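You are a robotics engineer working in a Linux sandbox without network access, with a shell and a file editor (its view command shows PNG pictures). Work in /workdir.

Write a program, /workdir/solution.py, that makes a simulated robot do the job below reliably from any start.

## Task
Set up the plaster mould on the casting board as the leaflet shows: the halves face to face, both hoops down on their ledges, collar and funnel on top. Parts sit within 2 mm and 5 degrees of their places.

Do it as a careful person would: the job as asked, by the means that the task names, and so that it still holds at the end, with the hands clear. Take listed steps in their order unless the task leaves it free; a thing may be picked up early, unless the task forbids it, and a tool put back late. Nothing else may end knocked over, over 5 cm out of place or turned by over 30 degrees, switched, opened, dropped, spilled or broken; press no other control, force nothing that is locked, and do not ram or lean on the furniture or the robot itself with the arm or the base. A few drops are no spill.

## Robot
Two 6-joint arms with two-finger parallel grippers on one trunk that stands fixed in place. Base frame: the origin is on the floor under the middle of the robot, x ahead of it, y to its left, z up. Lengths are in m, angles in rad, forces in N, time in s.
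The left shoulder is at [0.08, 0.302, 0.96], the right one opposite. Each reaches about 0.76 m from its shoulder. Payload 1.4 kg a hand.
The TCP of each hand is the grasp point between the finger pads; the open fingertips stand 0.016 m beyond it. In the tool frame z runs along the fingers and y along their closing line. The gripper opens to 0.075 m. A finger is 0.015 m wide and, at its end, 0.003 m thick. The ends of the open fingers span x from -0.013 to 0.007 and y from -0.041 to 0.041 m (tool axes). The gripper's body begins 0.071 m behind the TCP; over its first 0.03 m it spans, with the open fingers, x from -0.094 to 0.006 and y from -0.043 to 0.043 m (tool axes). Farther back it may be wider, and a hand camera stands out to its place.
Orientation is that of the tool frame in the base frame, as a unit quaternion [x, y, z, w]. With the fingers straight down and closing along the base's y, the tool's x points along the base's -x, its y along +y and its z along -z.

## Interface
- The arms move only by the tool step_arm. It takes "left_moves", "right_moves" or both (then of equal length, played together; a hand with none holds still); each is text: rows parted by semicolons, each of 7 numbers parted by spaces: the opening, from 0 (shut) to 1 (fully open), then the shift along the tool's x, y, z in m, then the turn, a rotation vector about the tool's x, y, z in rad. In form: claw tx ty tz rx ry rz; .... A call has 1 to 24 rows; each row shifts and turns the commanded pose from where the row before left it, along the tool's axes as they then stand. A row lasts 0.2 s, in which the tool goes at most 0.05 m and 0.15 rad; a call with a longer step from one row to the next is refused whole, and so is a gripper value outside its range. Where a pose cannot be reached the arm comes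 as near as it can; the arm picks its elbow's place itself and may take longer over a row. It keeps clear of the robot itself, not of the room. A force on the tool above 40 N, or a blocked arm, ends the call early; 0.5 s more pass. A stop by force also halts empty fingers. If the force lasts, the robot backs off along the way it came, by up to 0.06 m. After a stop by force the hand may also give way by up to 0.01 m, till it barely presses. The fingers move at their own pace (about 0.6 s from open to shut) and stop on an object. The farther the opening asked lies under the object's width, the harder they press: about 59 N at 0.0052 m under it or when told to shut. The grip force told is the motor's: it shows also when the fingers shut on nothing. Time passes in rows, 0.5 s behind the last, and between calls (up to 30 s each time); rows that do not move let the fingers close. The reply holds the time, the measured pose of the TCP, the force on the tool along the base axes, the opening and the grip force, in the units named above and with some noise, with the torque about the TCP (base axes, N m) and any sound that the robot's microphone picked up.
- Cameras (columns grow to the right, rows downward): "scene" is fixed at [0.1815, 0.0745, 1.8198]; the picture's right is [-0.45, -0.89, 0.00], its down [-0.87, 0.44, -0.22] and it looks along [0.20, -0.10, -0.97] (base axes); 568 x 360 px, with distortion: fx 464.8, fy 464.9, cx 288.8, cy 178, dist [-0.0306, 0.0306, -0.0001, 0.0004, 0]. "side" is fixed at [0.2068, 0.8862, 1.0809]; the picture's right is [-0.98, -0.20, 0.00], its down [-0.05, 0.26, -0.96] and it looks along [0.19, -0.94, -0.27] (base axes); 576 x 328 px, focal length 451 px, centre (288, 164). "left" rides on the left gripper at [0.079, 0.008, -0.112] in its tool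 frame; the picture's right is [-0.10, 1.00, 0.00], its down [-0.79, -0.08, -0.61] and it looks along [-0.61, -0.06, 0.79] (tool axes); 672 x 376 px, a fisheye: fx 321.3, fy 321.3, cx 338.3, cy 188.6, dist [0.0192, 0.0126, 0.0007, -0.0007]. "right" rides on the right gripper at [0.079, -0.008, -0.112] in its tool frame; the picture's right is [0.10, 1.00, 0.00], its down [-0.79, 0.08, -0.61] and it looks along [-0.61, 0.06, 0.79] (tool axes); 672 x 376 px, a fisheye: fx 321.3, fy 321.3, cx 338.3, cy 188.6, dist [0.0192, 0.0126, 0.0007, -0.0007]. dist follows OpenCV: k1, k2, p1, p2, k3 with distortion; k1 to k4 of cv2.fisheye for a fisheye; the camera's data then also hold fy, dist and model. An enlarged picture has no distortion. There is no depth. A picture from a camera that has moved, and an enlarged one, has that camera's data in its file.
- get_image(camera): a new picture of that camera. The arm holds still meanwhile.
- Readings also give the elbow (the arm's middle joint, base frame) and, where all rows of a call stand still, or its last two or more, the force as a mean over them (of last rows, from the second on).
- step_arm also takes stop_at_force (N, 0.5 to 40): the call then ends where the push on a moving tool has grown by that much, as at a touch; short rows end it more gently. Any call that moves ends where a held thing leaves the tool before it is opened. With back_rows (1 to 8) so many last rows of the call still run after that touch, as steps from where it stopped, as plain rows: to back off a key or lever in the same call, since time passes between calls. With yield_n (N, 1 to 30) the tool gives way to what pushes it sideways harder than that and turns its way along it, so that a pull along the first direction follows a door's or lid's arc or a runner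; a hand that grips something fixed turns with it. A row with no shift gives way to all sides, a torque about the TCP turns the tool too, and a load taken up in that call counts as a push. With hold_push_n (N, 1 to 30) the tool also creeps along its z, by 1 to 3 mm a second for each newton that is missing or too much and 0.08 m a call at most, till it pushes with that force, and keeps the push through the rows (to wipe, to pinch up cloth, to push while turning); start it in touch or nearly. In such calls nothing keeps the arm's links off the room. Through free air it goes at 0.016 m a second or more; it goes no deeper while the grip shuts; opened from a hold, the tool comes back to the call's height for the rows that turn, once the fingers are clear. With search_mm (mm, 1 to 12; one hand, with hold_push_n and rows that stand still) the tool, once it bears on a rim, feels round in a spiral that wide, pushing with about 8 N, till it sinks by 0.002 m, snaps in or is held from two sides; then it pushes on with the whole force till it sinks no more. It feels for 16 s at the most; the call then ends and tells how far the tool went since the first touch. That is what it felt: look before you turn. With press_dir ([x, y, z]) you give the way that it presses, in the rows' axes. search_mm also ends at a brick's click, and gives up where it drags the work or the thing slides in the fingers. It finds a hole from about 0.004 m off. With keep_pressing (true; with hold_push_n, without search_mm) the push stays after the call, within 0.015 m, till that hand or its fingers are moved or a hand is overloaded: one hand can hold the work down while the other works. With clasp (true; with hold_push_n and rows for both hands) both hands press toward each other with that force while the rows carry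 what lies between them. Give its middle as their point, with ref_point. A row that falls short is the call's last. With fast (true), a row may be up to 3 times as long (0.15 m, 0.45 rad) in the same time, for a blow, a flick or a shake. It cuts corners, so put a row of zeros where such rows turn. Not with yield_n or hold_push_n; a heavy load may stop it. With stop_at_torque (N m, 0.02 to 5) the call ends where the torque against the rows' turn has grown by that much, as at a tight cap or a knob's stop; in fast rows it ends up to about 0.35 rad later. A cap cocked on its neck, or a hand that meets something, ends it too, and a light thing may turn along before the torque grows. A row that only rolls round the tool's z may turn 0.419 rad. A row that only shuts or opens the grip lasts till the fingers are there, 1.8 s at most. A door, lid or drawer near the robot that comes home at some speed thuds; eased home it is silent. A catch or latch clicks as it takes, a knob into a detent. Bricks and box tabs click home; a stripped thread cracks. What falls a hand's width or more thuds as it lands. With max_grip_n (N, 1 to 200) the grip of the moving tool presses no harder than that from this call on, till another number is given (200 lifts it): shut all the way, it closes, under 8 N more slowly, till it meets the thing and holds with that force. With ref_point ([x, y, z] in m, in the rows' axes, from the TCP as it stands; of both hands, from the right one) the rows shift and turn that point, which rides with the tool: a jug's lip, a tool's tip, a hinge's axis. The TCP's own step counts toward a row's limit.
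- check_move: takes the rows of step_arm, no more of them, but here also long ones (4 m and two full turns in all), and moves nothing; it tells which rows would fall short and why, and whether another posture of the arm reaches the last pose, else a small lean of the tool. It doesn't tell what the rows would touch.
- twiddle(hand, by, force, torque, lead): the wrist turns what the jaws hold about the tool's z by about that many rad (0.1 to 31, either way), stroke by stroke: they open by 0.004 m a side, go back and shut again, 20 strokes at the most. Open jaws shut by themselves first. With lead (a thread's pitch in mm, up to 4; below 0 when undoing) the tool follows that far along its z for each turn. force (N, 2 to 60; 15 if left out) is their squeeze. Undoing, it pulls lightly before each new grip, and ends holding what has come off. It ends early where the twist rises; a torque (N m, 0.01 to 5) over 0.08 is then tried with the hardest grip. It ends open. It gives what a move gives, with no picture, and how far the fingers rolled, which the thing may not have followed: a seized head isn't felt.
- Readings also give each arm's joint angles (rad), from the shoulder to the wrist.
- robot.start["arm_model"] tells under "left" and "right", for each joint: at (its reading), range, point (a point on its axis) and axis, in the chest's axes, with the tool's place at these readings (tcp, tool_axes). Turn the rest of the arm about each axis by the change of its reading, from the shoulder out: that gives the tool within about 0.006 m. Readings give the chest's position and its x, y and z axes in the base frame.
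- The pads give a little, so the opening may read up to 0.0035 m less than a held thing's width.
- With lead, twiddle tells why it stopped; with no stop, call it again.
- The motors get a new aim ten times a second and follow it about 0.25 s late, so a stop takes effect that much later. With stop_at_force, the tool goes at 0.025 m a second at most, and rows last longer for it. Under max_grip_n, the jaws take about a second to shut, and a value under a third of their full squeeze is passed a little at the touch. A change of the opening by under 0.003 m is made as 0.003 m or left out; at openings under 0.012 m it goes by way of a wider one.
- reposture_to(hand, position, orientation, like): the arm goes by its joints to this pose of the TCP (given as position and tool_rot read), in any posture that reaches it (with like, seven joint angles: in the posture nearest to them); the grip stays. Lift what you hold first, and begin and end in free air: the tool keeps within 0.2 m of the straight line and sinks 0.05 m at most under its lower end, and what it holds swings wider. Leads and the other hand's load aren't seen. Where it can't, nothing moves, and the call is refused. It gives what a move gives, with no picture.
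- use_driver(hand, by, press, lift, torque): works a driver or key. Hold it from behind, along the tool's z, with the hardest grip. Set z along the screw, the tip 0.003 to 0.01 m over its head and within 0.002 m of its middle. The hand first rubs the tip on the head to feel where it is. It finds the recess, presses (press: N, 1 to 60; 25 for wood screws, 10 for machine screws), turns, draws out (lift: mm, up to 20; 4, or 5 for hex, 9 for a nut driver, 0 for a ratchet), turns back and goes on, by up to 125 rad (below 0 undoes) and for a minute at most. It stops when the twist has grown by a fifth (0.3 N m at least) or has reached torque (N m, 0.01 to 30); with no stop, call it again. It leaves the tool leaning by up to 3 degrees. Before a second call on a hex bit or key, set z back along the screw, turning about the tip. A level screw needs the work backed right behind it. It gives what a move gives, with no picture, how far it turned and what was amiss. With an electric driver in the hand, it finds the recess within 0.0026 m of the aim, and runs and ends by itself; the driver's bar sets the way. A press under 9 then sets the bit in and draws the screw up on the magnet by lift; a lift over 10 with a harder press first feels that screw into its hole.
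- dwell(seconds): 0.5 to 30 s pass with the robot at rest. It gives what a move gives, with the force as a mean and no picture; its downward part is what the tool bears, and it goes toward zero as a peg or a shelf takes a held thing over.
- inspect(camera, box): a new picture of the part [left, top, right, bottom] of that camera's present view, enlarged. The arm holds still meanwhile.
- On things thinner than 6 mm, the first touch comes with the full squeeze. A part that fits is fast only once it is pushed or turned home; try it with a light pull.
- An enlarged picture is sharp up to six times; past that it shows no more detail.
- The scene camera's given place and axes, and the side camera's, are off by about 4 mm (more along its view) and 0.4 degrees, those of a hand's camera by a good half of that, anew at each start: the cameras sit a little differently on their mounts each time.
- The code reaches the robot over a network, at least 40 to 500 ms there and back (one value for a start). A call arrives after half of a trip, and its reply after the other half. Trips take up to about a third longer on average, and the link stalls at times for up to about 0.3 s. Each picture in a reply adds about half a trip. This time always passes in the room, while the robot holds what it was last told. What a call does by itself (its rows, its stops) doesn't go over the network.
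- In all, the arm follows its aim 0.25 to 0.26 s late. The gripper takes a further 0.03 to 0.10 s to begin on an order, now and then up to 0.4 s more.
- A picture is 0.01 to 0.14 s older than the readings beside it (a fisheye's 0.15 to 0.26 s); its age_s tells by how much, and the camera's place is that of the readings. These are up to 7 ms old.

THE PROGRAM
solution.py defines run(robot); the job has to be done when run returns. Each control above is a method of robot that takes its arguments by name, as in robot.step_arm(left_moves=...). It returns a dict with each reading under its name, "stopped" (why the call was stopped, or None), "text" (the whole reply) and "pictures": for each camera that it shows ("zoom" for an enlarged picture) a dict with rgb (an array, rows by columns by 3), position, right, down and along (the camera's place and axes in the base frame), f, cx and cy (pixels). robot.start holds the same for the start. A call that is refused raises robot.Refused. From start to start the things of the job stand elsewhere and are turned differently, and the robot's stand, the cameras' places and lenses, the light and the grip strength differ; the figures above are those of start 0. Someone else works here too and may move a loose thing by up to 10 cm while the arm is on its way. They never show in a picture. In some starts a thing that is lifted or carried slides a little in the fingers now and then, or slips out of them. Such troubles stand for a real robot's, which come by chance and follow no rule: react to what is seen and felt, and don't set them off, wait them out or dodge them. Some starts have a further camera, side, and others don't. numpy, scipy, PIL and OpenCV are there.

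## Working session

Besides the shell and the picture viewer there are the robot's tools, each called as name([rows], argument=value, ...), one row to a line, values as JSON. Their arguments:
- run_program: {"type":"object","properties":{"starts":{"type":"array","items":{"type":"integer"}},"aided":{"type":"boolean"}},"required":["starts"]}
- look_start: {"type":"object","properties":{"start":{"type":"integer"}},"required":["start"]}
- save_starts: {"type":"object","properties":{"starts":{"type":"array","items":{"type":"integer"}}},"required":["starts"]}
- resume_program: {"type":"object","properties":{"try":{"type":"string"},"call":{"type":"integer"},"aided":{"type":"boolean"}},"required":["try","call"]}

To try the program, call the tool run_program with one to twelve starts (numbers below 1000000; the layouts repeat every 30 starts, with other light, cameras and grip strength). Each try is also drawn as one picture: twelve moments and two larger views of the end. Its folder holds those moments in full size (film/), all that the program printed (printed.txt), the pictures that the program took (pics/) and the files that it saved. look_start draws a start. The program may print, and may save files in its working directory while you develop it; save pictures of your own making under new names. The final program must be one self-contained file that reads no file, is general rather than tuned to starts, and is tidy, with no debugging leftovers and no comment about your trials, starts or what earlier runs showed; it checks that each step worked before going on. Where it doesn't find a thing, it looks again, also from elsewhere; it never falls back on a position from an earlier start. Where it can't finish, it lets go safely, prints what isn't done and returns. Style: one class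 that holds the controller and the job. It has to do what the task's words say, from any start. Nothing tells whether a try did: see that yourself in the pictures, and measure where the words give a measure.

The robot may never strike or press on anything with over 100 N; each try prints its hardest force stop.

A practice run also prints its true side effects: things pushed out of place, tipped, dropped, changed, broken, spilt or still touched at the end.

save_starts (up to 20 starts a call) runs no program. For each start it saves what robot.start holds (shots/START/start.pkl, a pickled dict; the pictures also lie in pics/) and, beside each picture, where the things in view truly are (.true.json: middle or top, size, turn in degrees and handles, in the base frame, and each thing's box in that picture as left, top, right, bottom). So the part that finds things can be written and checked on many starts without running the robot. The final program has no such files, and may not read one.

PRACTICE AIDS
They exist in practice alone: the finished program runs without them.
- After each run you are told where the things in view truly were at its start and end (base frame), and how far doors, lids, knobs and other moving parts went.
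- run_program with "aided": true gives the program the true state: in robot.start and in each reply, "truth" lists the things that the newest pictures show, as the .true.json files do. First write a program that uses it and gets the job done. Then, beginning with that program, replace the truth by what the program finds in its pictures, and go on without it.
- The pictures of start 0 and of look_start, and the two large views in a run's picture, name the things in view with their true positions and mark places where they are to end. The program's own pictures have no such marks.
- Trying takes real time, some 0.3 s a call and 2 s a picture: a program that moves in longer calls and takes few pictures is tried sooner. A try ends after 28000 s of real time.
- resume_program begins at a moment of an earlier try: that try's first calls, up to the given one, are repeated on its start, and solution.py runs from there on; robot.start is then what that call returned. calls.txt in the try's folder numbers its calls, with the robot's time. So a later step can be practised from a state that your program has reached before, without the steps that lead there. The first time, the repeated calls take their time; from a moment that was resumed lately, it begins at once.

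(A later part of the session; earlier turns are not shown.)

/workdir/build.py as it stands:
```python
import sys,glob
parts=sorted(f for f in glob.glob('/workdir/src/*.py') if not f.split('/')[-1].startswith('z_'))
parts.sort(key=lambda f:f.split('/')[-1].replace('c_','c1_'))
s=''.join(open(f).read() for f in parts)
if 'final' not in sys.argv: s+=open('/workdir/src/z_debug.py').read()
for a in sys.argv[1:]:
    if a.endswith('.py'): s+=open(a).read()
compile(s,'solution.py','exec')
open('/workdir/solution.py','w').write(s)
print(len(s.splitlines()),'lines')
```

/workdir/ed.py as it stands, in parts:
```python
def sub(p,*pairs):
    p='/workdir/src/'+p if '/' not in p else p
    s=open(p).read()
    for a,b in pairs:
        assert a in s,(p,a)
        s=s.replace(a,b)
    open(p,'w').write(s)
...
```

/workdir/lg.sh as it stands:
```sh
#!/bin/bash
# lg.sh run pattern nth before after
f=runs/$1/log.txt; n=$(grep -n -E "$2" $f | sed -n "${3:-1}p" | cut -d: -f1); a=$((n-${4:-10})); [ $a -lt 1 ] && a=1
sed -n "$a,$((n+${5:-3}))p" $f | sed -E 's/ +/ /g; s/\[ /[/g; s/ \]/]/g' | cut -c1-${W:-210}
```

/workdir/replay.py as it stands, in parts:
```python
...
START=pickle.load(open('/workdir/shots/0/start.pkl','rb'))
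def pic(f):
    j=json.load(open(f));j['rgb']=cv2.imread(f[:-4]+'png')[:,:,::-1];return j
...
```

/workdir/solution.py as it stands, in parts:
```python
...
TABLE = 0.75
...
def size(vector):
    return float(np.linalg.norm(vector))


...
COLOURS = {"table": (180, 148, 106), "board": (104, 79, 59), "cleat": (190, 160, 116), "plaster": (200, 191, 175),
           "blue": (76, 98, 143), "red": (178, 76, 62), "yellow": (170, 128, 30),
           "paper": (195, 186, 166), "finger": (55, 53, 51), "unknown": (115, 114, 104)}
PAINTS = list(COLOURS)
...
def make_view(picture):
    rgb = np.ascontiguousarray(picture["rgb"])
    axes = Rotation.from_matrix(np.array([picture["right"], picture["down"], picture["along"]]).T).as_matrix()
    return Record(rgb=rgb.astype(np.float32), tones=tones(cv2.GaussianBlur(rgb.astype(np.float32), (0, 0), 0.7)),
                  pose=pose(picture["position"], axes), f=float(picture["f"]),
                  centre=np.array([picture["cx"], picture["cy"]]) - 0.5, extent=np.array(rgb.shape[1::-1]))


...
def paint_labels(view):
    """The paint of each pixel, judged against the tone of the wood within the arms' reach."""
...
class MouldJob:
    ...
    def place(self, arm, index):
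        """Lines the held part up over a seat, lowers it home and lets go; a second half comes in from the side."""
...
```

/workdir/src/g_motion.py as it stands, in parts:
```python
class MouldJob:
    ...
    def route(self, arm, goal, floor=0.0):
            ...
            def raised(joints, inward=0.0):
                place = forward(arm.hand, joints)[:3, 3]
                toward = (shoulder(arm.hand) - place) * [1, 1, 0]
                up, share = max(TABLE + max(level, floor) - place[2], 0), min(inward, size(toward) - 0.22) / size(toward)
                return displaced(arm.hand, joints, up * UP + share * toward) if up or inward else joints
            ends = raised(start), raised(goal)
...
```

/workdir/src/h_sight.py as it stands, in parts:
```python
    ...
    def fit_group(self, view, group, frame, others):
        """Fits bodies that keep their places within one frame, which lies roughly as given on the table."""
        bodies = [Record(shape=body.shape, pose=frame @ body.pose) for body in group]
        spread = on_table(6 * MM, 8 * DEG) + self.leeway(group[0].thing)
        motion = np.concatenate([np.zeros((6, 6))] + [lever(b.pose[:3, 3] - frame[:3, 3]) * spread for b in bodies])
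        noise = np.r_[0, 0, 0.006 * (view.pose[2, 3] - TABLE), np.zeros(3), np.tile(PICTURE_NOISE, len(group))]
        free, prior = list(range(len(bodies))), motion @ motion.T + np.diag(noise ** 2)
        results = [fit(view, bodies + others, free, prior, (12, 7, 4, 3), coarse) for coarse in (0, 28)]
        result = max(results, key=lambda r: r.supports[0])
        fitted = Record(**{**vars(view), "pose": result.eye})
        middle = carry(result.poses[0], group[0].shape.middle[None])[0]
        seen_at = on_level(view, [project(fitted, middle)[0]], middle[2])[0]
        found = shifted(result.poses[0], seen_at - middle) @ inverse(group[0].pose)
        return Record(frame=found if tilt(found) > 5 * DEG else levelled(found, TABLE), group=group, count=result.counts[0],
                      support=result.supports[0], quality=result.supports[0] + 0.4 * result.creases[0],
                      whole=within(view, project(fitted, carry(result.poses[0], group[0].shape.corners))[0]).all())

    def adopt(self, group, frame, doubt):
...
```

```bash
cd /workdir && python3 - <<'E'
from ed import *
sub('g_motion.py',("""                up, share = max(TABLE + max(level, floor) - place[2], 0), min(inward, size(toward) - 0.22) / size(toward)
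""","""                up = max(TABLE + max(level, floor) - place[2], 0)
                share = min(inward, size(toward) - 0.22) / size(toward)
"""))
sub('h_sight.py',("""group=group, count=result.counts[0],
                      support=result.supports[0], quality=result.supports[0] + 0.4 * result.creases[0],
""","""group=group,
                      count=result.counts[0], support=result.supports[0],
                      quality=result.supports[0] + 0.4 * result.creases[0],
"""))
E
N=$(ls runs/033_start108/s*.pkz | sed 's/.*s0*\([0-9]*\).pkz/\1/' | awk 'NR%9==2' | tr '\n' ' '); echo $N
cp /tmp/sol_v6.py solution.py; OMP_NUM_THREADS=1 python3 replay.py 033_start108 $N > /tmp/rep_before.txt; python3 build.py final; OMP_NUM_THREADS=1 python3 replay.py 033_start108 $N | diff - /tmp/rep_before.txt && echo same; wc -l /tmp/rep_before.txt; cat t_survey.py | head -40
```

```text
10 19 36 45 54 63 72 81 90 99 108 117
1904 lines
same
12 /tmp/rep_before.txt
import sys,pickle,json,glob,time,re
from solution import *
from t_plan import L,KIND
def pic(f):
    j=json.load(open(f));j['rgb']=cv2.imread(f[:-4]+'png')[:,:,::-1];return j
class Replay(MouldJob):
    def __init__(self,d):
        st=dict(pickle.load(open('shots/0/start.pkl','rb')));st['pictures']={'scene':pic(d+'/pics/000_scene.json')}
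        super().__init__(Record(start=st))
        self.saved=[pic(f) for f in sorted(glob.glob(d+'/pics/*_zoom.json'))];self.n=0;self.log=[]
    def park(self,arm): pass
    def picture(self,camera,region):
        w=self.robot.start['pictures']['scene'];self.n+=1
        if region[2]-region[0]>500: return make_view(self.saved[0])
        c=(np.array(region).reshape(2,2).mean(0)-[w['cx'],w['cy']])/w['f']
        ray=np.array(w['along'])+c[0]*np.array(w['right'])+c[1]*np.array(w['down']);ray/=size(ray)
        vs=[make_view(p) for p in self.saved[1:]]
        return max(vs,key=lambda v:rays_through(v,np.array([v.extent/2]))[0]@ray)
    def fit_group(self,view,group,frame,others):
        f=super().fit_group(view,group,frame,others);self.log.append((self.n,group[0].thing.kind,f));return f
for d in sys.argv[1:]:
    if d=='-v': continue
    s=int(re.search(r'start(\d+)',d)[1]);job=Replay(d);t=time.time();job.search_scene();out=[];E=[]
    for th in job.things[:1]+job.things[2:]:
        if th.pose is None: out.append(th.kind+' LOST');continue
        tr=min((x for x in L[s%30] if KIND.get(x['name'])==th.kind),key=lambda x:size(th.pose[:2,3]-x['centre'][:2]))
        p=KIT[th.kind].period/DEG;dy=(heading(th.pose)/DEG-tr['yaw']+p/2)%p-p/2
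        E.append((th.kind,(th.pose[:2,3]-tr['centre'][:2])/MM,dy*(th.kind!='funnel')))
    m=np.median([e[1] for e in E],0)
    out+=[f'{k} {(e-m).round(1)} {dy:.0f}' for k,e,dy in E if size(e-m)>3.5 or abs(dy)>3]
    sup={}
    for n,k,f in job.log: sup[k]=max(sup.get(k,0),f.support)
    print(s,f'{time.time()-t:.1f}s pics {job.n} shift',m.round(0),'clutter',[c.shape.middle[:2].round(2).tolist() for c in job.clutter if size(c.shape.middle[:2]-WORK_MIDDLE)<.45],out,{k:round(float(v),2) for k,v in sup.items() if v<.85},flush=True)
    if '-v' in sys.argv:
        for n,k,f in job.log: print('    ',n,k,f.frame[:2,3].round(3),round(heading(f.frame)/DEG),round(f.support,2),f.count,round(f.quality,2))
```

```bash
cd /workdir && cp solution.py /tmp/sol_v7.py && rm -rf /tmp/src_v7 && cp -r src /tmp/src_v7 && python3 build.py && df -h /workdir | tail -1
```

```text
2069 lines
/dev/vda        252G  7.3G   74G   9% /
```

run_program(starts=[94])

```text
start 94: the program ran to its end; ended at 539 s after 375 calls; force stops 0; side effects: none; picture: runs/034_start94/film.png
truly, at the start (base frame, m): casting board middle [0.548, 0.007, 0.763], turned -167.0 degrees; plaster mould foot middle [0.362, 0.182, 0.763], turned -137.0 degrees; plaster mould half middle [0.456, -0.137, 0.793], turned 171.0 degrees; plaster mould half middle [0.588, -0.163, 0.793], turned -37.0 degrees; blue mould hoop middle [0.526, 0.161, 0.757], turned -91.0 degrees; red mould hoop middle [0.587, 0.357, 0.757], turned -169.0 degrees; plaster mould collar middle [0.35, 0.077, 0.76], turned 7.0 degrees; yellow funnel middle [0.398, -0.012, 0.781], turned -104.0 degrees; funnel holder middle [0.398, -0.012, 0.76], turned -104.0 degrees
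truly, at the end (base frame, m): casting board middle [0.548, 0.007, 0.763], turned -167.0 degrees; plaster mould foot middle [0.548, 0.007, 0.783], turned -167.0 degrees; plaster mould half middle [0.525, 0.001, 0.833], turned -167.0 degrees; plaster mould half middle [0.571, 0.012, 0.833], turned 13.0 degrees; blue mould hoop middle [0.548, 0.006, 0.815], turned 13.0 degrees; red mould hoop middle [0.548, 0.007, 0.849], turned -167.0 degrees; plaster mould collar middle [0.548, 0.007, 0.88], turned 13.0 degrees; yellow funnel middle [0.547, 0.007, 0.9], turned -135.0 degrees
Trouble: the foot caught on its way down.
Trouble: the blue caught on its way down.
The mould is set up.
```

run_program(starts=[95,96,97,98,99,100,101,102,104,105,106,107])

```text
start 95: the program ran to its end; ended at 828 s after 500 calls; force stops 0; side effects: none; picture: runs/035_start95/film.png
truly, at the start (base frame, m): casting board middle [0.589, -0.026, 0.763], turned 31.0 degrees; plaster mould foot middle [0.414, 0.038, 0.763], turned -36.0 degrees; plaster mould half middle [0.388, -0.221, 0.793], turned 56.0 degrees; plaster mould half middle [0.687, -0.174, 0.793], turned -93.0 degrees; blue mould hoop middle [0.52, 0.24, 0.757], turned 87.0 degrees; red mould hoop middle [0.635, 0.14, 0.757], turned 117.0 degrees; plaster mould collar middle [0.488, -0.214, 0.76], turned -131.0 degrees; yellow funnel middle [0.442, -0.069, 0.781], turned -79.0 degrees; funnel holder middle [0.442, -0.069, 0.76], turned -79.0 degrees
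truly, at the end (base frame, m): casting board middle [0.589, -0.026, 0.763], turned 31.0 degrees; plaster mould foot middle [0.59, -0.026, 0.783], turned 31.0 degrees; plaster mould half middle [0.61, -0.014, 0.833], turned 30.0 degrees; plaster mould half middle [0.568, -0.038, 0.833], turned -150.0 degrees; blue mould hoop middle [0.589, -0.026, 0.815], turned 31.0 degrees; red mould hoop middle [0.589, -0.026, 0.849], turned -149.0 degrees; plaster mould collar middle [0.589, -0.026, 0.88], turned -150.0 degrees; yellow funnel middle [0.588, -0.026, 0.9], turned -133.0 degrees
Trouble: the foot caught on its way down.
Trouble: the half isn't where it was.
The mould is set up.

start 96: the program ran to its end; ended at 486 s after 359 calls; force stops 0; side effects: none; picture: runs/035_start96/film.png
truly, at the start (base frame, m): casting board middle [0.486, 0.052, 0.763], turned -89.0 degrees; plaster mould foot middle [0.641, 0.11, 0.763], turned -93.0 degrees; plaster mould half middle [0.35, 0.044, 0.793], turned -101.0 degrees; plaster mould half middle [0.588, -0.076, 0.793], turned 99.0 degrees; blue mould hoop middle [0.378, 0.2, 0.757], turned -89.0 degrees; red mould hoop middle [0.564, 0.345, 0.757], turned 5.0 degrees; plaster mould collar middle [0.489, -0.156, 0.76], turned 104.0 degrees; yellow funnel middle [0.355, -0.06, 0.781], turned -71.0 degrees; funnel holder middle [0.355, -0.06, 0.76], turned -71.0 degrees
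truly, at the end (base frame, m): casting board middle [0.486, 0.052, 0.763], turned -89.0 degrees; plaster mould foot middle [0.486, 0.052, 0.783], turned -89.0 degrees; plaster mould half middle [0.487, 0.028, 0.833], turned -90.0 degrees; plaster mould half middle [0.486, 0.076, 0.833], turned 91.0 degrees; blue mould hoop middle [0.486, 0.053, 0.815], turned -90.0 degrees; red mould hoop middle [0.486, 0.053, 0.849], turned -90.0 degrees; plaster mould collar middle [0.486, 0.053, 0.88], turned 90.0 degrees; yellow funnel middle [0.486, 0.053, 0.9], turned -51.0 degrees
Trouble: the board isn't where it was.
The mould is set up.

start 97: the program ran to its end; ended at 531 s after 375 calls; force stops 0; side effects: none; picture: runs/035_start97/film.png
truly, at the start (base frame, m): casting board middle [0.463, 0.024, 0.763], turned 17.0 degrees; plaster mould foot middle [0.523, 0.316, 0.763], turned 4.0 degrees; plaster mould half middle [0.66, -0.098, 0.793], turned 113.0 degrees; plaster mould half middle [0.396, -0.192, 0.793], turned 130.0 degrees; blue mould hoop middle [0.444, 0.177, 0.757], turned 128.0 degrees; red mould hoop middle [0.562, 0.176, 0.757], turned 113.0 degrees; plaster mould collar middle [0.54, -0.163, 0.76], turned 123.0 degrees; yellow funnel middle [0.433, -0.108, 0.781], turned -86.0 degrees; funnel holder middle [0.433, -0.108, 0.76], turned -86.0 degrees
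truly, at the end (base frame, m): casting board middle [0.463, 0.024, 0.763], turned 17.0 degrees; plaster mould foot middle [0.463, 0.024, 0.783], turned 17.0 degrees; plaster mould half middle [0.486, 0.031, 0.833], turned 17.0 degrees; plaster mould half middle [0.44, 0.017, 0.833], turned -163.0 degrees; blue mould hoop middle [0.463, 0.024, 0.815], turned -163.0 degrees; red mould hoop middle [0.462, 0.024, 0.849], turned -163.0 degrees; plaster mould collar middle [0.463, 0.024, 0.88], turned -163.0 degrees; yellow funnel middle [0.462, 0.024, 0.9], turned -121.0 degrees
Trouble: the blue isn't where it was.
Trouble: the funnel caught on its way down.
The mould is set up.

start 98: the program ran to its end; ended at 675 s after 387 calls; force stops 0; side effects: none; picture: runs/035_start98/film.png
truly, at the start (base frame, m): casting board middle [0.498, 0.066, 0.763], turned -86.0 degrees; plaster mould foot middle [0.38, 0.277, 0.763], turned -72.0 degrees; plaster mould half middle [0.61, 0.074, 0.793], turned 8.0 degrees; plaster mould half middle [0.535, -0.143, 0.793], turned -158.0 degrees; blue mould hoop middle [0.487, 0.334, 0.757], turned 106.0 degrees; red mould hoop middle [0.6, 0.259, 0.757], turned -90.0 degrees; plaster mould collar middle [0.397, -0.146, 0.76], turned 178.0 degrees; yellow funnel middle [0.375, 0.075, 0.781], turned -56.0 degrees; funnel holder middle [0.375, 0.075, 0.76], turned -56.0 degrees
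truly, at the end (base frame, m): casting board middle [0.498, 0.066, 0.763], turned -86.0 degrees; plaster mould foot middle [0.498, 0.065, 0.783], turned -86.0 degrees; plaster mould half middle [0.5, 0.041, 0.833], turned -86.0 degrees; plaster mould half middle [0.497, 0.089, 0.833], turned 94.0 degrees; blue mould hoop middle [0.498, 0.065, 0.815], turned 94.0 degrees; red mould hoop middle [0.498, 0.066, 0.849], turned -86.0 degrees; plaster mould collar middle [0.498, 0.065, 0.88], turned 94.0 degrees; yellow funnel middle [0.498, 0.066, 0.9], turned 26.0 degrees
Trouble: the right arm stopped short: stopped in row 8 (right hand): the held thing left the tool; the commanded pose is now the measured one.
The mould is set up.

start 99: the program ran to its end; ended at 1073 s after 560 calls; force stops 0; side effects: none; picture: runs/035_start99/film.png
truly, at the start (base frame, m): casting board middle [0.396, 0.02, 0.763], turned -1.0 degrees; plaster mould foot middle [0.383, 0.23, 0.763], turned 103.0 degrees; plaster mould half middle [0.548, -0.075, 0.793], turned 117.0 degrees; plaster mould half middle [0.477, -0.21, 0.793], turned 109.0 degrees; blue mould hoop middle [0.524, 0.178, 0.757], turned -54.0 degrees; red mould hoop middle [0.565, 0.326, 0.757], turned 44.0 degrees; plaster mould collar middle [0.365, -0.197, 0.76], turned 17.0 degrees; yellow funnel middle [0.366, -0.1, 0.781], turned -114.0 degrees; funnel holder middle [0.366, -0.1, 0.76], turned -114.0 degrees
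truly, at the end (base frame, m): casting board middle [0.396, 0.02, 0.763], turned -1.0 degrees; plaster mould foot middle [0.396, 0.02, 0.783], turned 179.0 degrees; plaster mould half middle [0.372, 0.02, 0.833], turned 179.0 degrees; plaster mould half middle [0.421, 0.019, 0.833], turned -1.0 degrees; blue mould hoop middle [0.524, 0.178, 0.757], turned -54.0 degrees; red mould hoop middle [0.565, 0.326, 0.757], turned 44.0 degrees; plaster mould collar middle [0.365, -0.197, 0.76], turned 17.0 degrees; yellow funnel middle [0.366, -0.1, 0.781], turned -114.0 degrees
Trouble: the half isn't where it was.
Trouble: the blue doesn't show on the mould.
Trouble: the blue can't be found.
Trouble: the blue doesn't show on the mould.
Trouble: the blue can't be found.
Trouble: the blue doesn't show on the mould.
Trouble: the blue can't be found.
Trouble: the blue doesn't show on the mould.
Trouble: the blue can't be found.
Trouble: the blue doesn't show on the mould.
Trouble: the blue can't be found.
Trouble: the blue doesn't show on the mould.
Trouble: the blue can't be found.
Trouble: the blue doesn't show on the mould.
Trouble: the blue can't be found.
Trouble: the blue doesn't show on the mould.
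Trouble: the blue can't be found.
Not set up: blue, red, collar, funnel.

start 100: the program ran to its end; ended at 502 s after 353 calls; force stops 0; side effects: none; picture: runs/035_start100/film.png
truly, at the start (base frame, m): casting board middle [0.478, 0.03, 0.763], turned -123.0 degrees; plaster mould foot middle [0.317, 0.213, 0.763], turned -147.0 degrees; plaster mould half middle [0.509, -0.159, 0.793], turned -129.0 degrees; plaster mould half middle [0.31, -0.016, 0.793], turned -32.0 degrees; blue mould hoop middle [0.424, 0.21, 0.757], turned -91.0 degrees; red mould hoop middle [0.527, 0.193, 0.757], turned 75.0 degrees; plaster mould collar middle [0.399, -0.2, 0.76], turned 176.0 degrees; yellow funnel middle [0.298, -0.12, 0.781], turned -102.0 degrees; funnel holder middle [0.298, -0.12, 0.76], turned -102.0 degrees
truly, at the end (base frame, m): casting board middle [0.478, 0.03, 0.763], turned -123.0 degrees; plaster mould foot middle [0.479, 0.03, 0.783], turned -123.0 degrees; plaster mould half middle [0.465, 0.01, 0.833], turned -123.0 degrees; plaster mould half middle [0.491, 0.05, 0.833], turned 57.0 degrees; blue mould hoop middle [0.479, 0.03, 0.815], turned -123.0 degrees; red mould hoop middle [0.478, 0.03, 0.849], turned 57.0 degrees; plaster mould collar middle [0.478, 0.03, 0.88], turned -123.0 degrees; yellow funnel middle [0.478, 0.03, 0.9], turned -70.0 degrees
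The mould is set up.

start 101: the program ran to its end; ended at 598 s after 405 calls; force stops 0; side effects: none; picture: runs/035_start101/film.png
truly, at the start (base frame, m): casting board middle [0.427, -0.021, 0.763], turned -89.0 degrees; plaster mould foot middle [0.298, 0.027, 0.763], turned -7.0 degrees; plaster mould half middle [0.542, -0.046, 0.793], turned -1.0 degrees; plaster mould half middle [0.429, -0.2, 0.793], turned -51.0 degrees; blue mould hoop middle [0.394, 0.139, 0.757], turned 146.0 degrees; red mould hoop middle [0.519, 0.123, 0.757], turned -135.0 degrees; plaster mould collar middle [0.313, -0.254, 0.76], turned -24.0 degrees; yellow funnel middle [0.331, -0.162, 0.781], turned -104.0 degrees; funnel holder middle [0.331, -0.162, 0.76], turned -104.0 degrees; plaster mould leaflet middle [0.693, -0.096, 0.883], turned -89.0 degrees
truly, at the end (base frame, m): casting board middle [0.427, -0.021, 0.763], turned -89.0 degrees; plaster mould foot middle [0.427, -0.022, 0.783], turned 91.0 degrees; plaster mould half middle [0.428, -0.046, 0.833], turned -88.0 degrees; plaster mould half middle [0.426, 0.003, 0.833], turned 91.0 degrees; blue mould hoop middle [0.427, -0.021, 0.815], turned 91.0 degrees; red mould hoop middle [0.427, -0.021, 0.849], turned 92.0 degrees; plaster mould collar middle [0.427, -0.022, 0.88], turned 91.0 degrees; yellow funnel middle [0.426, -0.022, 0.9], turned -23.0 degrees
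Trouble: the half caught on its way down.
Trouble: the funnel caught on its way down.
The mould is set up.

start 102: the program ran to its end; ended at 458 s after 325 calls; force stops 0; side effects: none; picture: runs/035_start102/film.png
truly, at the start (base frame, m): casting board middle [0.497, 0.104, 0.763], turned -68.0 degrees; plaster mould foot middle [0.427, 0.275, 0.763], turned 85.0 degrees; plaster mould half middle [0.45, -0.154, 0.793], turned -161.0 degrees; plaster mould half middle [0.616, -0.167, 0.793], turned -153.0 degrees; blue mould hoop middle [0.357, 0.123, 0.757], turned -99.0 degrees; red mould hoop middle [0.539, 0.322, 0.757], turned -129.0 degrees; plaster mould collar middle [0.47, -0.056, 0.76], turned -162.0 degrees; yellow funnel middle [0.363, -0.053, 0.781], turned -102.0 degrees; funnel holder middle [0.363, -0.053, 0.76], turned -102.0 degrees
truly, at the end (base frame, m): casting board middle [0.497, 0.104, 0.763], turned -68.0 degrees; plaster mould foot middle [0.497, 0.103, 0.783], turned 113.0 degrees; plaster mould half middle [0.506, 0.081, 0.833], turned -67.0 degrees; plaster mould half middle [0.487, 0.125, 0.833], turned 113.0 degrees; blue mould hoop middle [0.497, 0.103, 0.815], turned -67.0 degrees; red mould hoop middle [0.496, 0.104, 0.849], turned 113.0 degrees; plaster mould collar middle [0.497, 0.103, 0.88], turned 113.0 degrees; yellow funnel middle [0.496, 0.103, 0.9], turned -80.0 degrees
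The mould is set up.

start 104: the program ran to its end; ended at 551 s after 318 calls; force stops 0; side effects: none; picture: runs/035_start104/film.png
truly, at the start (base frame, m): casting board middle [0.453, 0.025, 0.763], turned 29.0 degrees; plaster mould foot middle [0.375, 0.205, 0.763], turned -37.0 degrees; plaster mould half middle [0.476, -0.141, 0.793], turned 36.0 degrees; plaster mould half middle [0.576, -0.248, 0.793], turned 135.0 degrees; blue mould hoop middle [0.294, 0.036, 0.757], turned -107.0 degrees; red mould hoop middle [0.516, 0.198, 0.757], turned -121.0 degrees; plaster mould collar middle [0.398, -0.202, 0.76], turned 91.0 degrees; yellow funnel middle [0.301, -0.205, 0.781], turned -92.0 degrees; funnel holder middle [0.301, -0.205, 0.76], turned -92.0 degrees
truly, at the end (base frame, m): casting board middle [0.453, 0.025, 0.763], turned 29.0 degrees; plaster mould foot middle [0.454, 0.025, 0.783], turned 29.0 degrees; plaster mould half middle [0.474, 0.037, 0.833], turned 29.0 degrees; plaster mould half middle [0.433, 0.013, 0.833], turned -151.0 degrees; blue mould hoop middle [0.454, 0.025, 0.815], turned -151.0 degrees; red mould hoop middle [0.454, 0.025, 0.849], turned -151.0 degrees; plaster mould collar middle [0.454, 0.024, 0.88], turned 29.0 degrees; yellow funnel middle [0.453, 0.024, 0.9], turned -155.0 degrees; funnel holder middle [0.299, -0.205, 0.76], turned -92.0 degrees
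The mould is set up.

start 105: the program ran to its end; ended at 624 s after 455 calls; force stops 0; side effects: none; picture: runs/035_start105/film.png
truly, at the start (base frame, m): casting board middle [0.469, -0.075, 0.763], turned -159.0 degrees; plaster mould foot middle [0.337, 0.194, 0.763], turned 75.0 degrees; plaster mould half middle [0.381, -0.32, 0.793], turned -84.0 degrees; plaster mould half middle [0.319, 0.038, 0.793], turned -156.0 degrees; blue mould hoop middle [0.522, 0.079, 0.757], turned -128.0 degrees; red mould hoop middle [0.474, 0.227, 0.757], turned -57.0 degrees; plaster mould collar middle [0.474, -0.213, 0.76], turned 152.0 degrees; yellow funnel middle [0.321, -0.151, 0.781], turned -54.0 degrees; funnel holder middle [0.321, -0.151, 0.76], turned -54.0 degrees; plaster mould leaflet middle [0.702, 0.039, 0.883], turned -89.0 degrees
truly, at the end (base frame, m): casting board middle [0.469, -0.075, 0.763], turned -160.0 degrees; plaster mould foot middle [0.47, -0.076, 0.783], turned -159.0 degrees; plaster mould half middle [0.493, -0.067, 0.833], turned 20.0 degrees; plaster mould half middle [0.447, -0.084, 0.833], turned -160.0 degrees; blue mould hoop middle [0.47, -0.075, 0.815], turned -160.0 degrees; red mould hoop middle [0.47, -0.075, 0.849], turned 20.0 degrees; plaster mould collar middle [0.47, -0.075, 0.88], turned -160.0 degrees; yellow funnel middle [0.453, -0.087, 0.906], turned 4.0 degrees
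Trouble: the red caught on its way down.
Trouble: the funnel caught on its way down.
Trouble: the funnel caught on its way down.
Trouble: there is no room to set the funnel down.
Trouble: there is no room to set the funnel down.
Trouble: there is no room to set the funnel down.
Trouble: there is no room to set the funnel down.
Trouble: there is no room to set the funnel down.
Trouble: there is no room to set the funnel down.
Trouble: there is no room to set the funnel down.
Trouble: there is no room to set the funnel down.
Trouble: there is no room to set the funnel down.
Trouble: there is no room to set the funnel down.
Trouble: there is no room to set the funnel down.
Trouble: there is no room to set the funnel down.
Trouble: there is no room to set the funnel down.
Trouble: there is no room to set the funnel down.
Trouble: there is no room to set the funnel down.
Trouble: there is no room to set the funnel down.
Trouble: there is no room to set the funnel down.
Trouble: there is no room to set the funnel down.
Trouble: there is no room to set the funnel down.
Trouble: there is no room to set the funnel down.
Trouble: there is no room to set the funnel down.
Trouble: there is no room to set the funnel down.
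Trouble: there is no room to set the funnel down.
Trouble: there is no room to set the funnel down.
Trouble: there is no room to set the funnel down.
Not set up: funnel.

start 106: the program ran to its end; ended at 569 s after 403 calls; force stops 0; side effects: none; picture: runs/035_start106/film.png
truly, at the start (base frame, m): casting board middle [0.467, 0.018, 0.763], turned 177.0 degrees; plaster mould foot middle [0.348, 0.187, 0.763], turned 44.0 degrees; plaster mould half middle [0.369, -0.268, 0.793], turned -104.0 degrees; plaster mould half middle [0.571, -0.25, 0.793], turned -156.0 degrees; blue mould hoop middle [0.483, 0.205, 0.757], turned -87.0 degrees; red mould hoop middle [0.595, 0.179, 0.757], turned 4.0 degrees; plaster mould collar middle [0.46, -0.249, 0.76], turned -109.0 degrees; yellow funnel middle [0.435, -0.111, 0.781], turned -66.0 degrees; funnel holder middle [0.435, -0.111, 0.76], turned -66.0 degrees
truly, at the end (base frame, m): casting board middle [0.467, 0.018, 0.763], turned 177.0 degrees; plaster mould foot middle [0.467, 0.018, 0.783], turned -3.0 degrees; plaster mould half middle [0.444, 0.019, 0.833], turned 177.0 degrees; plaster mould half middle [0.491, 0.016, 0.833], turned -3.0 degrees; blue mould hoop middle [0.467, 0.018, 0.815], turned -3.0 degrees; red mould hoop middle [0.467, 0.018, 0.849], turned -3.0 degrees; plaster mould collar middle [0.467, 0.018, 0.88], turned 177.0 degrees; yellow funnel middle [0.467, 0.018, 0.9], turned -52.0 degrees
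Trouble: the foot caught on its way down.
The mould is set up.

start 107: the program ran to its end; ended at 601 s after 350 calls; force stops 0; side effects: none; picture: runs/035_start107/film.png
truly, at the start (base frame, m): casting board middle [0.375, 0.049, 0.763], turned -109.0 degrees; plaster mould foot middle [0.277, 0.257, 0.763], turned -97.0 degrees; plaster mould half middle [0.482, -0.091, 0.793], turned -167.0 degrees; plaster mould half middle [0.381, -0.172, 0.793], turned -80.0 degrees; blue mould hoop middle [0.367, 0.23, 0.757], turned -86.0 degrees; red mould hoop middle [0.482, 0.314, 0.757], turned -164.0 degrees; plaster mould collar middle [0.25, -0.009, 0.76], turned -87.0 degrees; yellow funnel middle [0.277, -0.12, 0.781], turned -78.0 degrees; funnel holder middle [0.277, -0.12, 0.76], turned -78.0 degrees; plaster mould leaflet middle [0.704, 0.062, 0.883], turned -75.0 degrees
truly, at the end (base frame, m): casting board middle [0.375, 0.049, 0.763], turned -109.0 degrees; plaster mould foot middle [0.375, 0.048, 0.783], turned -109.0 degrees; plaster mould half middle [0.382, 0.071, 0.833], turned 71.0 degrees; plaster mould half middle [0.367, 0.025, 0.833], turned -109.0 degrees; blue mould hoop middle [0.374, 0.048, 0.815], turned -109.0 degrees; red mould hoop middle [0.375, 0.048, 0.849], turned 71.0 degrees; plaster mould collar middle [0.374, 0.049, 0.88], turned -109.0 degrees; yellow funnel middle [0.374, 0.049, 0.9], turned -48.0 degrees; brass thumb nut middle [0.52, 0.567, 0.757], turned 90.0 degrees
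Trouble: the foot isn't where it was.
Trouble: the foot caught on its way down.
The mould is set up.
```

```bash
cd /workdir && grep -A1 -E "SURVEY" runs/035_start99/log.txt | cut -c1-260 | head -14; grep -c look runs/035_start99/log.txt; ls runs/035_start99/pics | head -20; echo; W=220 ./lg.sh 035_start105 "PLAN funnel" 1 0 62 | grep -v -E "settle|CREPT"
```

```text
[  47.1] SURVEY 12 easel (array([ 0.71, -0.01]), -82) clutter [[0.37, -0.1], [0.32, 0.47]]
[  47.1]     board 0.400 0.019 -1; holder 0.370 -0.098 -0; foot 0.389 0.231 103; half 0.481 -0.211 109; half 0.553 -0.077 116; blue 0.531 0.178 126; red 0.571 0.325 44; collar 0.369 -0.198 17; funnel 0.370 -0.098 -0
--
[ 267.6] SURVEY 45 easel (array([ 0.71, -0.01]), -82) clutter [[0.53, 0.18], [0.32, 0.48]]
[ 267.6]     board 0.401 0.020 -1; holder 0.371 -0.099 3; foot 0.401 0.020 179; half 0.424 0.019 -1; half 0.545 -0.015 115; blue LOST; red 0.572 0.326 44; collar 0.369 -0.198 16; funnel 0.371 -0.099 3
--
[ 332.9] SURVEY 59 easel (array([ 0.71, -0.01]), -82) clutter [[0.53, 0.18], [0.32, 0.47]]
[ 332.9]     board 0.401 0.020 -1; holder 0.371 -0.100 7; foot 0.401 0.020 179; half 0.425 0.019 -1; half 0.226 0.506 -129; blue LOST; red 0.571 0.324 44; collar 0.369 -0.198 16; funnel 0.371 -0.101 7
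--
[ 428.5] SURVEY 77 easel (array([ 0.71, -0.01]), -82) clutter [[0.53, 0.18], [0.32, 0.48]]
[ 428.5]     board 0.401 0.020 -1; holder 0.371 -0.100 14; foot 0.401 0.020 179; half 0.425 0.019 -1; half 0.377 0.020 178; blue LOST; red 0.572 0.326 44; collar 0.369 -0.198 16; funnel 0.371 -0.100 14
--
[ 515.1] SURVEY 92 easel (array([ 0.71, -0.01]), -82) clutter [[0.53, 0.18], [0.32, 0.48]]
[ 515.1]     board 0.401 0.020 -1; holder 0.371 -0.099 3; foot 0.401 0.020 179; half 0.426 0.019 -1; half 0.377 0.020 178; blue LOST; red 0.572 0.326 44; collar 0.369 -0.198 16; funnel 0.371 -0.099 3
105
000_left.json
000_left.png
000_right.json
000_right.png
000_scene.json
000_scene.png
000_side.json
000_side.png
004_zoom.json
004_zoom.png
005_zoom.json
005_zoom.png
006_zoom.json
006_zoom.png
007_zoom.json
007_zoom.png
009_zoom.json
009_zoom.png
010_zoom.json
010_zoom.png

[415.9] PLAN funnel right cost 1.0 lean 18 width 52 grip [-1.75 1.75 49.61] spot None 1.5s
[423.5] look#69 1.6s tool [-0.5 0.13 0.39 -0.03 0.08 0.08] doubt 0.7 board:118/0.96 foot:20/0.87 half:55/0.86 blue:44/0.89 red:68/0.94 funnel:112/0.84
[426.8] look#70 1.1s tool [-0.2 -0.34 -0.11 -0.06 0.04 -0.02] doubt 0.7 board:87/0.97 half:32/0.89 blue:82/0.96 red:26/0.90 funnel:136/0.92
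[432.3] lower 24->0 (-1.9 -0.5 0.7) (-0.5 0.3 -0.5) (-0.2 -0.1 -0.1) (1.7 0.7 1.9) [0.21 -0.42 -0.04] j3 2.20
[433.5] look#71 1.2s tool [-0.39 0.06 -0.35 -0.01 0.12 0.02] doubt 0.7 board:53/0.95 blue:39/0.93 funnel:132/0.84
[442.6] likeliest funnel merit 72 guess [1]
[442.6] look#72 2.0s tool [0.3 0.02 0.4 0.02 -0.08 -0.03] doubt 0.7 board:99/0.97 foot:15/0.83 half:63/0.95 blue:45/0.93 red:56/0.95 funnel*:121/0.68 slid [1.08 -0.07 -1.61 -0.05 -4.05 0.01]
[442.6] picked width 49.5 force 33.9 in-hand off [1.42 -0.07 0.03 -0.05 -4.16 0.01]
[442.6] PLACE funnel 16
[451.7] likeliest funnel merit 59 guess [2]
[451.7] look#73 1.7s tool [-0.07 0.03 0.81 0.03 -0.1 0.03] doubt 0.6 board:70/0.93 half:15/0.83 half:54/0.93 blue:42/0.93 red:182/0.98 collar:170/0.96 funnel*:127/0.71 slid [1.78 -0.05 -0.99 -0.11 0.33 0.01]
[455.4] lower 32->18 (0.7 0.4 0.7) (0.7 -0.8 0.2) [-0.19 -0.14 -0.13] j3 0.91
[456.5] likeliest funnel merit 78 guess [0]
[456.5] look#74 2.4s tool [-0.06 0.03 0.1 0.01 0. 0.01] doubt 0.6 board:75/0.95 half:20/0.87 half:62/0.95 blue:118/0.96 red:204/0.96 collar:162/0.97 funnel*:127/0.74 slid [-0.64 0. 0.4 0.02 -0.72 0.02]
[459.7] look#75 1.2s tool [0.02 0.15 0.22 0.03 -0.02 0.01] doubt 0.5 board:75/0.94 foot:18/0.86 half:18/0.86 half:63/0.94 blue:131/0.96 red:202/0.96 collar:163/0.97 funnel*:126/0.76 slid [-0.31 -0.03 0.21 0.04 -0.39 -0.]
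[462.5] look#76 1.3s tool [-0.08 -0.17 -0.02 -0.03 0.03 -0.01] doubt 0.5 board:77/0.96 foot:19/0.86 half:23/0.88 half:66/0.94 blue:145/0.96 red:210/0.95 collar:161/0.97 funnel*:127/0.78 slid [-0.21 -0.02 0.23 0.03 -0.27 
[465.7] lower 18->2 (0.7 0.5 -3.1) (0.3 0.4 -7.6) [-0.18 0.42 0.05] j3 0.89
[465.7] TROUBLE the funnel caught on its way down 
[465.7] ^^^ widths [0.0749, 0.0493] tool [[0.224, 0.516, 1.069], [0.478, -0.07, 0.941]]
[469.3] likeliest funnel merit 62 guess [2]
[469.3] look#77 2.3s tool [0.35 0.07 0.82 0.05 -0.09 0.03] doubt 0.6 board:78/0.95 foot:21/0.88 half:19/0.86 half:64/0.94 blue:148/0.96 red:209/0.97 collar:165/0.97 funnel*:99/0.70 slid [-0.58 -0.03 0.75 0.03 -0.47 -0.02
[469.3] PLACE funnel 16
[472.9] likeliest funnel merit 58 guess [2]
[472.9] look#78 2.2s tool [-0.03 -0.04 0.19 -0. 0.01 -0.01] doubt 0.6 board:74/0.96 foot:16/0.84 half:20/0.87 half:61/0.94 blue:59/0.94 red:192/0.97 collar:169/0.95 funnel*:129/0.75 slid [-0.37 -0.03 0.23 0.03 -0.43 -0.0
[476.4] lower 32->18 (0.8 1.2 6.1) (0.3 -0.2 -0.3) [0.05 -0.32 -0.01] j3 0.77
[478.7] look#79 1.7s tool [-1.01 -0.23 1.67 0.17 -0.25 0.01] doubt 0.6 board:84/0.97 foot:22/0.88 half:19/0.86 half:64/0.94 blue:161/0.96 red:204/0.98 collar:160/0.97 funnel*:130/0.82 slid [-0.01 -0.01 -0.08 0.01 -0.07 -
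[483.6] look#80 1.2s tool [0.16 0.01 0.38 0.04 -0.06 -0.] doubt 0.5 board:80/0.96 foot:23/0.88 half:23/0.88 half:63/0.94 blue:152/0.96 red:210/0.96 collar:164/0.97 funnel*:128/0.83 slid [0.01 -0.01 -0.05 0.01 -0.05 0.]
[488.7] look#81 1.5s tool [-0.12 -0.15 0.11 -0.01 0.03 -0.02] doubt 0.5 board:89/0.96 foot:25/0.89 half:23/0.88 half:68/0.94 blue:184/0.97 red:211/0.96 collar:153/0.97 funnel*:95/0.77 slid [-0.06 -0.01 -0.01 0.02 -0.04 -
[494.2] lower 18->2 (-0.2 -0.0 -2.8) (-0.2 -0.2 -7.5) [-0.24 0.34 0.15] j3 0.83
[494.2] TROUBLE the funnel caught on its way down 
[494.2] ^^^ widths [0.0749, 0.0493] tool [[0.224, 0.516, 1.069], [0.478, -0.07, 0.942]]
[496.6] look#82 1.5s tool [0.01 -0.04 -0.09 -0.01 0.01 -0.01] doubt 0.6 board:79/0.94 foot:22/0.88 half:20/0.86 half:64/0.96 blue:143/0.96 red:205/0.97 collar:163/0.97 funnel*:98/0.77 slid [-1.29 -0.02 0.75 0.03 -1.34 0.
[496.6] TROUBLE there is no room to set the funnel down 
[496.6] ^^^ widths [0.0749, 0.0493] tool [[0.224, 0.516, 1.069], [0.479, -0.069, 0.946]]
[500.3] look#83 1.3s tool [0.03 -0.03 0.08 0. -0.01 -0.01] doubt 0.6 board:72/0.93 half:21/0.88 half:60/0.94 blue:111/0.96 red:190/0.97 collar:171/0.95 funnel*:94/0.83 slid [-1.83 -0.01 1.85 0.03 -1.52 0.03]
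[500.3] TROUBLE there is no room to set the funnel down 
[500.3] ^^^ widths [0.0749, 0.0493] tool [[0.224, 0.516, 1.069], [0.481, -0.068, 0.954]]
[503.8] look#84 1.4s tool [-0.31 -0.13 -0.6 -0.05 0.12 -0.03] doubt 0.6 board:72/0.95 half:20/0.87 half:60/0.95 blue:52/0.93 red:183/0.97 collar:174/0.95 funnel*:91/0.82 slid [-0.18 -0.02 0.24 0.03 -0.11 0.01]
[503.8] TROUBLE there is no room to set the funnel down 
[503.8] ^^^ widths [0.0749, 0.0493] tool [[0.224, 0.516, 1.069], [0.48, -0.068, 0.959]]
[507.5] look#85 1.6s tool [-0.17 -0.11 -0.01 -0.02 0.03 -0.] doubt 0.6 board:73/0.95 half:18/0.86 half:58/0.92 blue:56/0.93 red:186/0.97 collar:174/0.95 funnel*:93/0.80 slid [0.08 -0.01 -0.33 0.02 -0.05 0.01]
[507.5] TROUBLE there is no room to set the funnel down 
[507.5] ^^^ widths [0.0749, 0.0493] tool [[0.224, 0.516, 1.069], [0.479, -0.069, 0.963]]
[511.2] look#86 1.3s tool [0.01 -0.03 0.08 -0. -0.01 -0.] doubt 0.6 board:72/0.95 half:55/0.91 blue:54/0.94 red:183/0.97 collar:178/0.94 funnel*:93/0.79 slid [0.08 -0.01 -0.14 0.02 0.04 0.01]
[511.2] TROUBLE there is no room to set the funnel down 
[511.2] ^^^ widths [0.0749, 0.0493] tool [[0.224, 0.516, 1.069], [0.478, -0.069, 0.967]]
[515.0] look#87 1.4s tool [0.1 0.02 0.15 0.01 -0.04 -0.] doubt 0.6 board:69/0.94 half:52/0.93 blue:47/0.93 red:175/0.97 collar:181/0.93 funnel*:91/0.76 slid [-0.28 0. 0.76 0.01 -0.05 0.03]
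[515.0] TROUBLE there is no room to set the funnel down 
[515.0] ^^^ widths [0.0749, 0.0493] tool [[0.224, 0.516, 1.069], [0.478, -0.07, 0.972]]
[518.8] likeliest funnel merit 63 guess [2]
```

View /workdir/runs/035_start99/pics/000_scene.png

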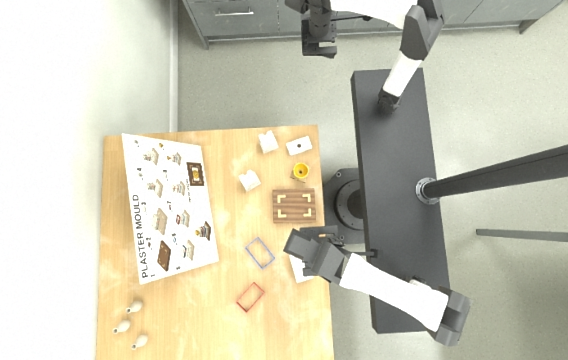

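```bash
cd /workdir && cat mont.py; grep -n -E "SURVEY|TROUBLE|look#|adopt" runs/035_start99/log.txt | sed -n '22,60p' | sed -E 's/ +/ /g; s/tool \[[^]]*\]//' | cut -c1-150; cat > t_sv.py <<'E'
import sys,pickle,json,glob,re
from solution import *
from replay import pic,START
run,first=sys.argv[1],int(sys.argv[2])
d='runs/'+run
Z=sorted(glob.glob(d+'/pics/*_zoom.json'))
ims=[]
PAL=np.array([COLOURS[p] for p in PAINTS],np.uint8);PAL[PAINTS.index('blue')]=(0,0,255);PAL[PAINTS.index('red')]=(255,0,0)
for n in map(int,sys.argv[2:]):
    v=make_view(pic(Z[n-1]));lab=paint_labels(v)
    h=336;w=int(v.extent[0]*h/v.extent[1])
    ims.append(np.r_[cv2.resize(v.rgb.astype(np.uint8),(w,h),interpolation=cv2.INTER_AREA),cv2.resize(PAL[lab],(w,h),interpolation=cv2.INTER_NEAREST)])
cv2.imwrite('tmp.png',np.concatenate(ims,1)[:,:,::-1])
E
```

```text
import sys,cv2,numpy as np
def mont(files,cols,out,scale=1.0):
    ims=[cv2.imread(f) if isinstance(f,str) else f for f in files]
    ims=[cv2.resize(i,None,fx=scale,fy=scale,interpolation=cv2.INTER_CUBIC if scale>1 else cv2.INTER_AREA) for i in ims]
    h=max(i.shape[0] for i in ims);w=max(i.shape[1] for i in ims)
    rows=(len(ims)+cols-1)//cols
    M=np.zeros((rows*h,cols*w,3),np.uint8)
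    for k,i in enumerate(ims):
        M[k//cols*h:k//cols*h+i.shape[0],k%cols*w:k%cols*w+i.shape[1]]=i
    cv2.imwrite(out,M)
if __name__=='__main__':
    mont(sys.argv[4:],int(sys.argv[2]),sys.argv[1],float(sys.argv[3]))
49:[ 172.8] look#29 1.4s  doubt 0.5 board:197/0.97 foot:60/0.89 half*:179/0.87 half:154/0.96 blue:276/0.98 funnel:30/0.76 slid [-0.02 -0.01 0.01 0.01 
51:[ 178.0] look#30 1.4s  doubt 0.4 board:197/0.97 foot:62/0.89 half*:178/0.88 half:155/0.96 blue:275/0.98 funnel:30/0.76 slid [ 0.02 -0.01 0.01 0.01 
54:[ 184.8] look#31 1.1s  doubt 0.6 board:180/0.96 foot:30/0.91 half:220/0.93 half:165/0.96 blue:279/0.98 red:17/0.85 funnel:37/0.88
59:[ 203.0] look#32 1.3s  doubt 2.7 half:182/0.00
61:[ 203.0] TROUBLE the half isn't where it was 
63:[ 217.2] adopt board [0.401, 0.02] -1 tilt 0 rest [0. 0. 1.]
64:[ 217.2] adopt funnel [0.371, -0.099] 3 tilt 0 rest [0. 0. 1.]
65:[ 217.2] adopt half [0.545, -0.015] 115 tilt 0 rest [0. 0. 1.]
66:[ 217.2] adopt collar [0.37, -0.197] 16 tilt 0 rest [0. 0. 1.]
67:[ 217.2] adopt red [0.571, 0.324] 44 tilt 0 rest [0. 0. 1.]
68:[ 227.9] look#40 1.4s  doubt 1.7 board:69/0.92 foot:16/0.84 half:16/0.77 half:131/0.96 red:175/0.96
69:[ 232.6] look#41 1.7s  doubt 1.1 board:170/0.96 foot:61/0.93 half:126/0.89 half:128/0.95 red:75/0.96 collar:50/0.94 funnel:17/0.80
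70:[ 237.4] look#42 1.5s  doubt 1.2 board:103/0.93 foot:95/0.94 half:125/0.88 half:17/0.85 collar:85/0.96 funnel:20/0.83
71:[ 250.3] look#43 1.1s  doubt 1.6 board:52/0.85 half:119/0.87 collar:140/0.96 funnel:73/0.66
72:[ 255.0] look#44 1.3s  doubt 1.1 board:117/0.93 foot:34/0.92 half:130/0.86 half:104/0.85 collar:116/0.97 funnel:56/0.76
73:[ 259.8] look#45 1.3s  doubt 1.3 board:103/0.95 foot:54/0.92 half:113/0.95 half:51/0.92 collar:28/0.90 funnel:70/0.68
74:[ 267.6] SURVEY 45 easel (array([ 0.71, -0.01]), -82) clutter [[0.53, 0.18], [0.32, 0.48]]
77:[ 277.7] look#46 1.2s  doubt 0.7 board:81/0.81 half:62/0.90 half:399/0.96 collar:55/0.93
79:[ 281.2] look#47 1.2s  doubt 0.6 board:103/0.87 foot:30/0.87 half:31/0.85 half:389/0.96 collar:46/0.92
82:[ 288.9] look#48 1.6s  doubt 0.6 board:121/0.86 foot:29/0.90 half:15/0.83 half:362/0.93 collar:43/0.93
84:[ 295.8] look#49 1.6s  doubt 0.7 board:104/0.79 foot:46/0.93 half:105/0.95 half*:294/0.91 collar:56/0.93 slid [-0.13 0.02 -0.11 -0.06 -0.09 0.08]
86:[ 305.1] adopt board [0.401, 0.019] -1 tilt 0 rest [0. 0. 1.]
87:[ 305.1] adopt funnel [0.371, -0.1] 7 tilt 0 rest [0. 0. 1.]
88:[ 305.1] adopt red [0.571, 0.324] 44 tilt 0 rest [0. 0. 1.]
89:[ 305.1] adopt collar [0.37, -0.197] 16 tilt 0 rest [0. 0. 1.]
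90:[ 315.4] look#57 1.3s  doubt 2.1 board:47/0.86 half*:294/0.91 collar:140/0.98 funnel:68/0.72
91:[ 320.1] look#58 2.1s  doubt 1.3 board:119/0.91 foot:33/0.92 half:133/0.86 half*:294/0.91 collar:116/0.97 funnel:57/0.73
92:[ 324.9] look#59 1.5s  doubt 1.3 board:101/0.95 foot:51/0.90 half:114/0.96 half*:294/0.91 collar:32/0.91 funnel:68/0.61
93:[ 332.9] SURVEY 59 easel (array([ 0.71, -0.01]), -82) clutter [[0.53, 0.18], [0.32, 0.47]]
96:[ 342.5] look#60 1.7s  doubt 0.6 board:142/0.92 foot:87/0.95 half*:306/0.92 funnel:65/0.66 slid [ 0.01 0.03 -0.04 0.02 -0.02 0.03]
99:[ 354.5] look#61 1.4s  doubt 0.4 board:302/0.97 foot:62/0.88 half:34/0.70 half*:288/0.90 funnel:71/0.81 slid [-0.09 -0. -0.05 0.02 -0.15 0.03]
101:[ 358.6] look#62 1.5s  doubt 0.4 board:295/0.98 foot:84/0.97 half:21/0.67 half*:284/0.91 funnel:90/0.88 slid [-0.03 -0. -0.03 0.01 -0.06 0.01]
103:[ 363.0] look#63 2.0s  doubt 0.4 board:309/0.97 foot:68/0.94 half:52/0.72 half*:297/0.93 funnel:75/0.76 slid [ 0. 0. -0.05 -0. -0.04 -0. ]
105:[ 368.8] look#64 2.2s  doubt 0.5 board:248/0.98 foot:56/0.95 half:85/0.90 half:412/0.98 funnel:93/0.83
109:[ 377.2] adopt board [0.401, 0.019] -1 tilt 0 rest [0. 0. 1.]
110:[ 377.2] adopt funnel [0.371, -0.1] 14 tilt 0 rest [0. 0. 1.]
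111:[ 377.2] adopt red [0.571, 0.324] 44 tilt 0 rest [0. 0. 1.]
112:[ 377.2] adopt collar [0.37, -0.197] 16 tilt 0 rest [0. 0. 1.]
113:[ 388.5] look#72 1.3s  doubt 1.7 board:69/0.93 foot:15/0.83 half:19/0.83 red:173/0.96
```

```bash
cd /workdir && python3 build.py final >/dev/null && python3 t_sv.py 035_start99 33 37 38 40
```

```text
(no output)
```

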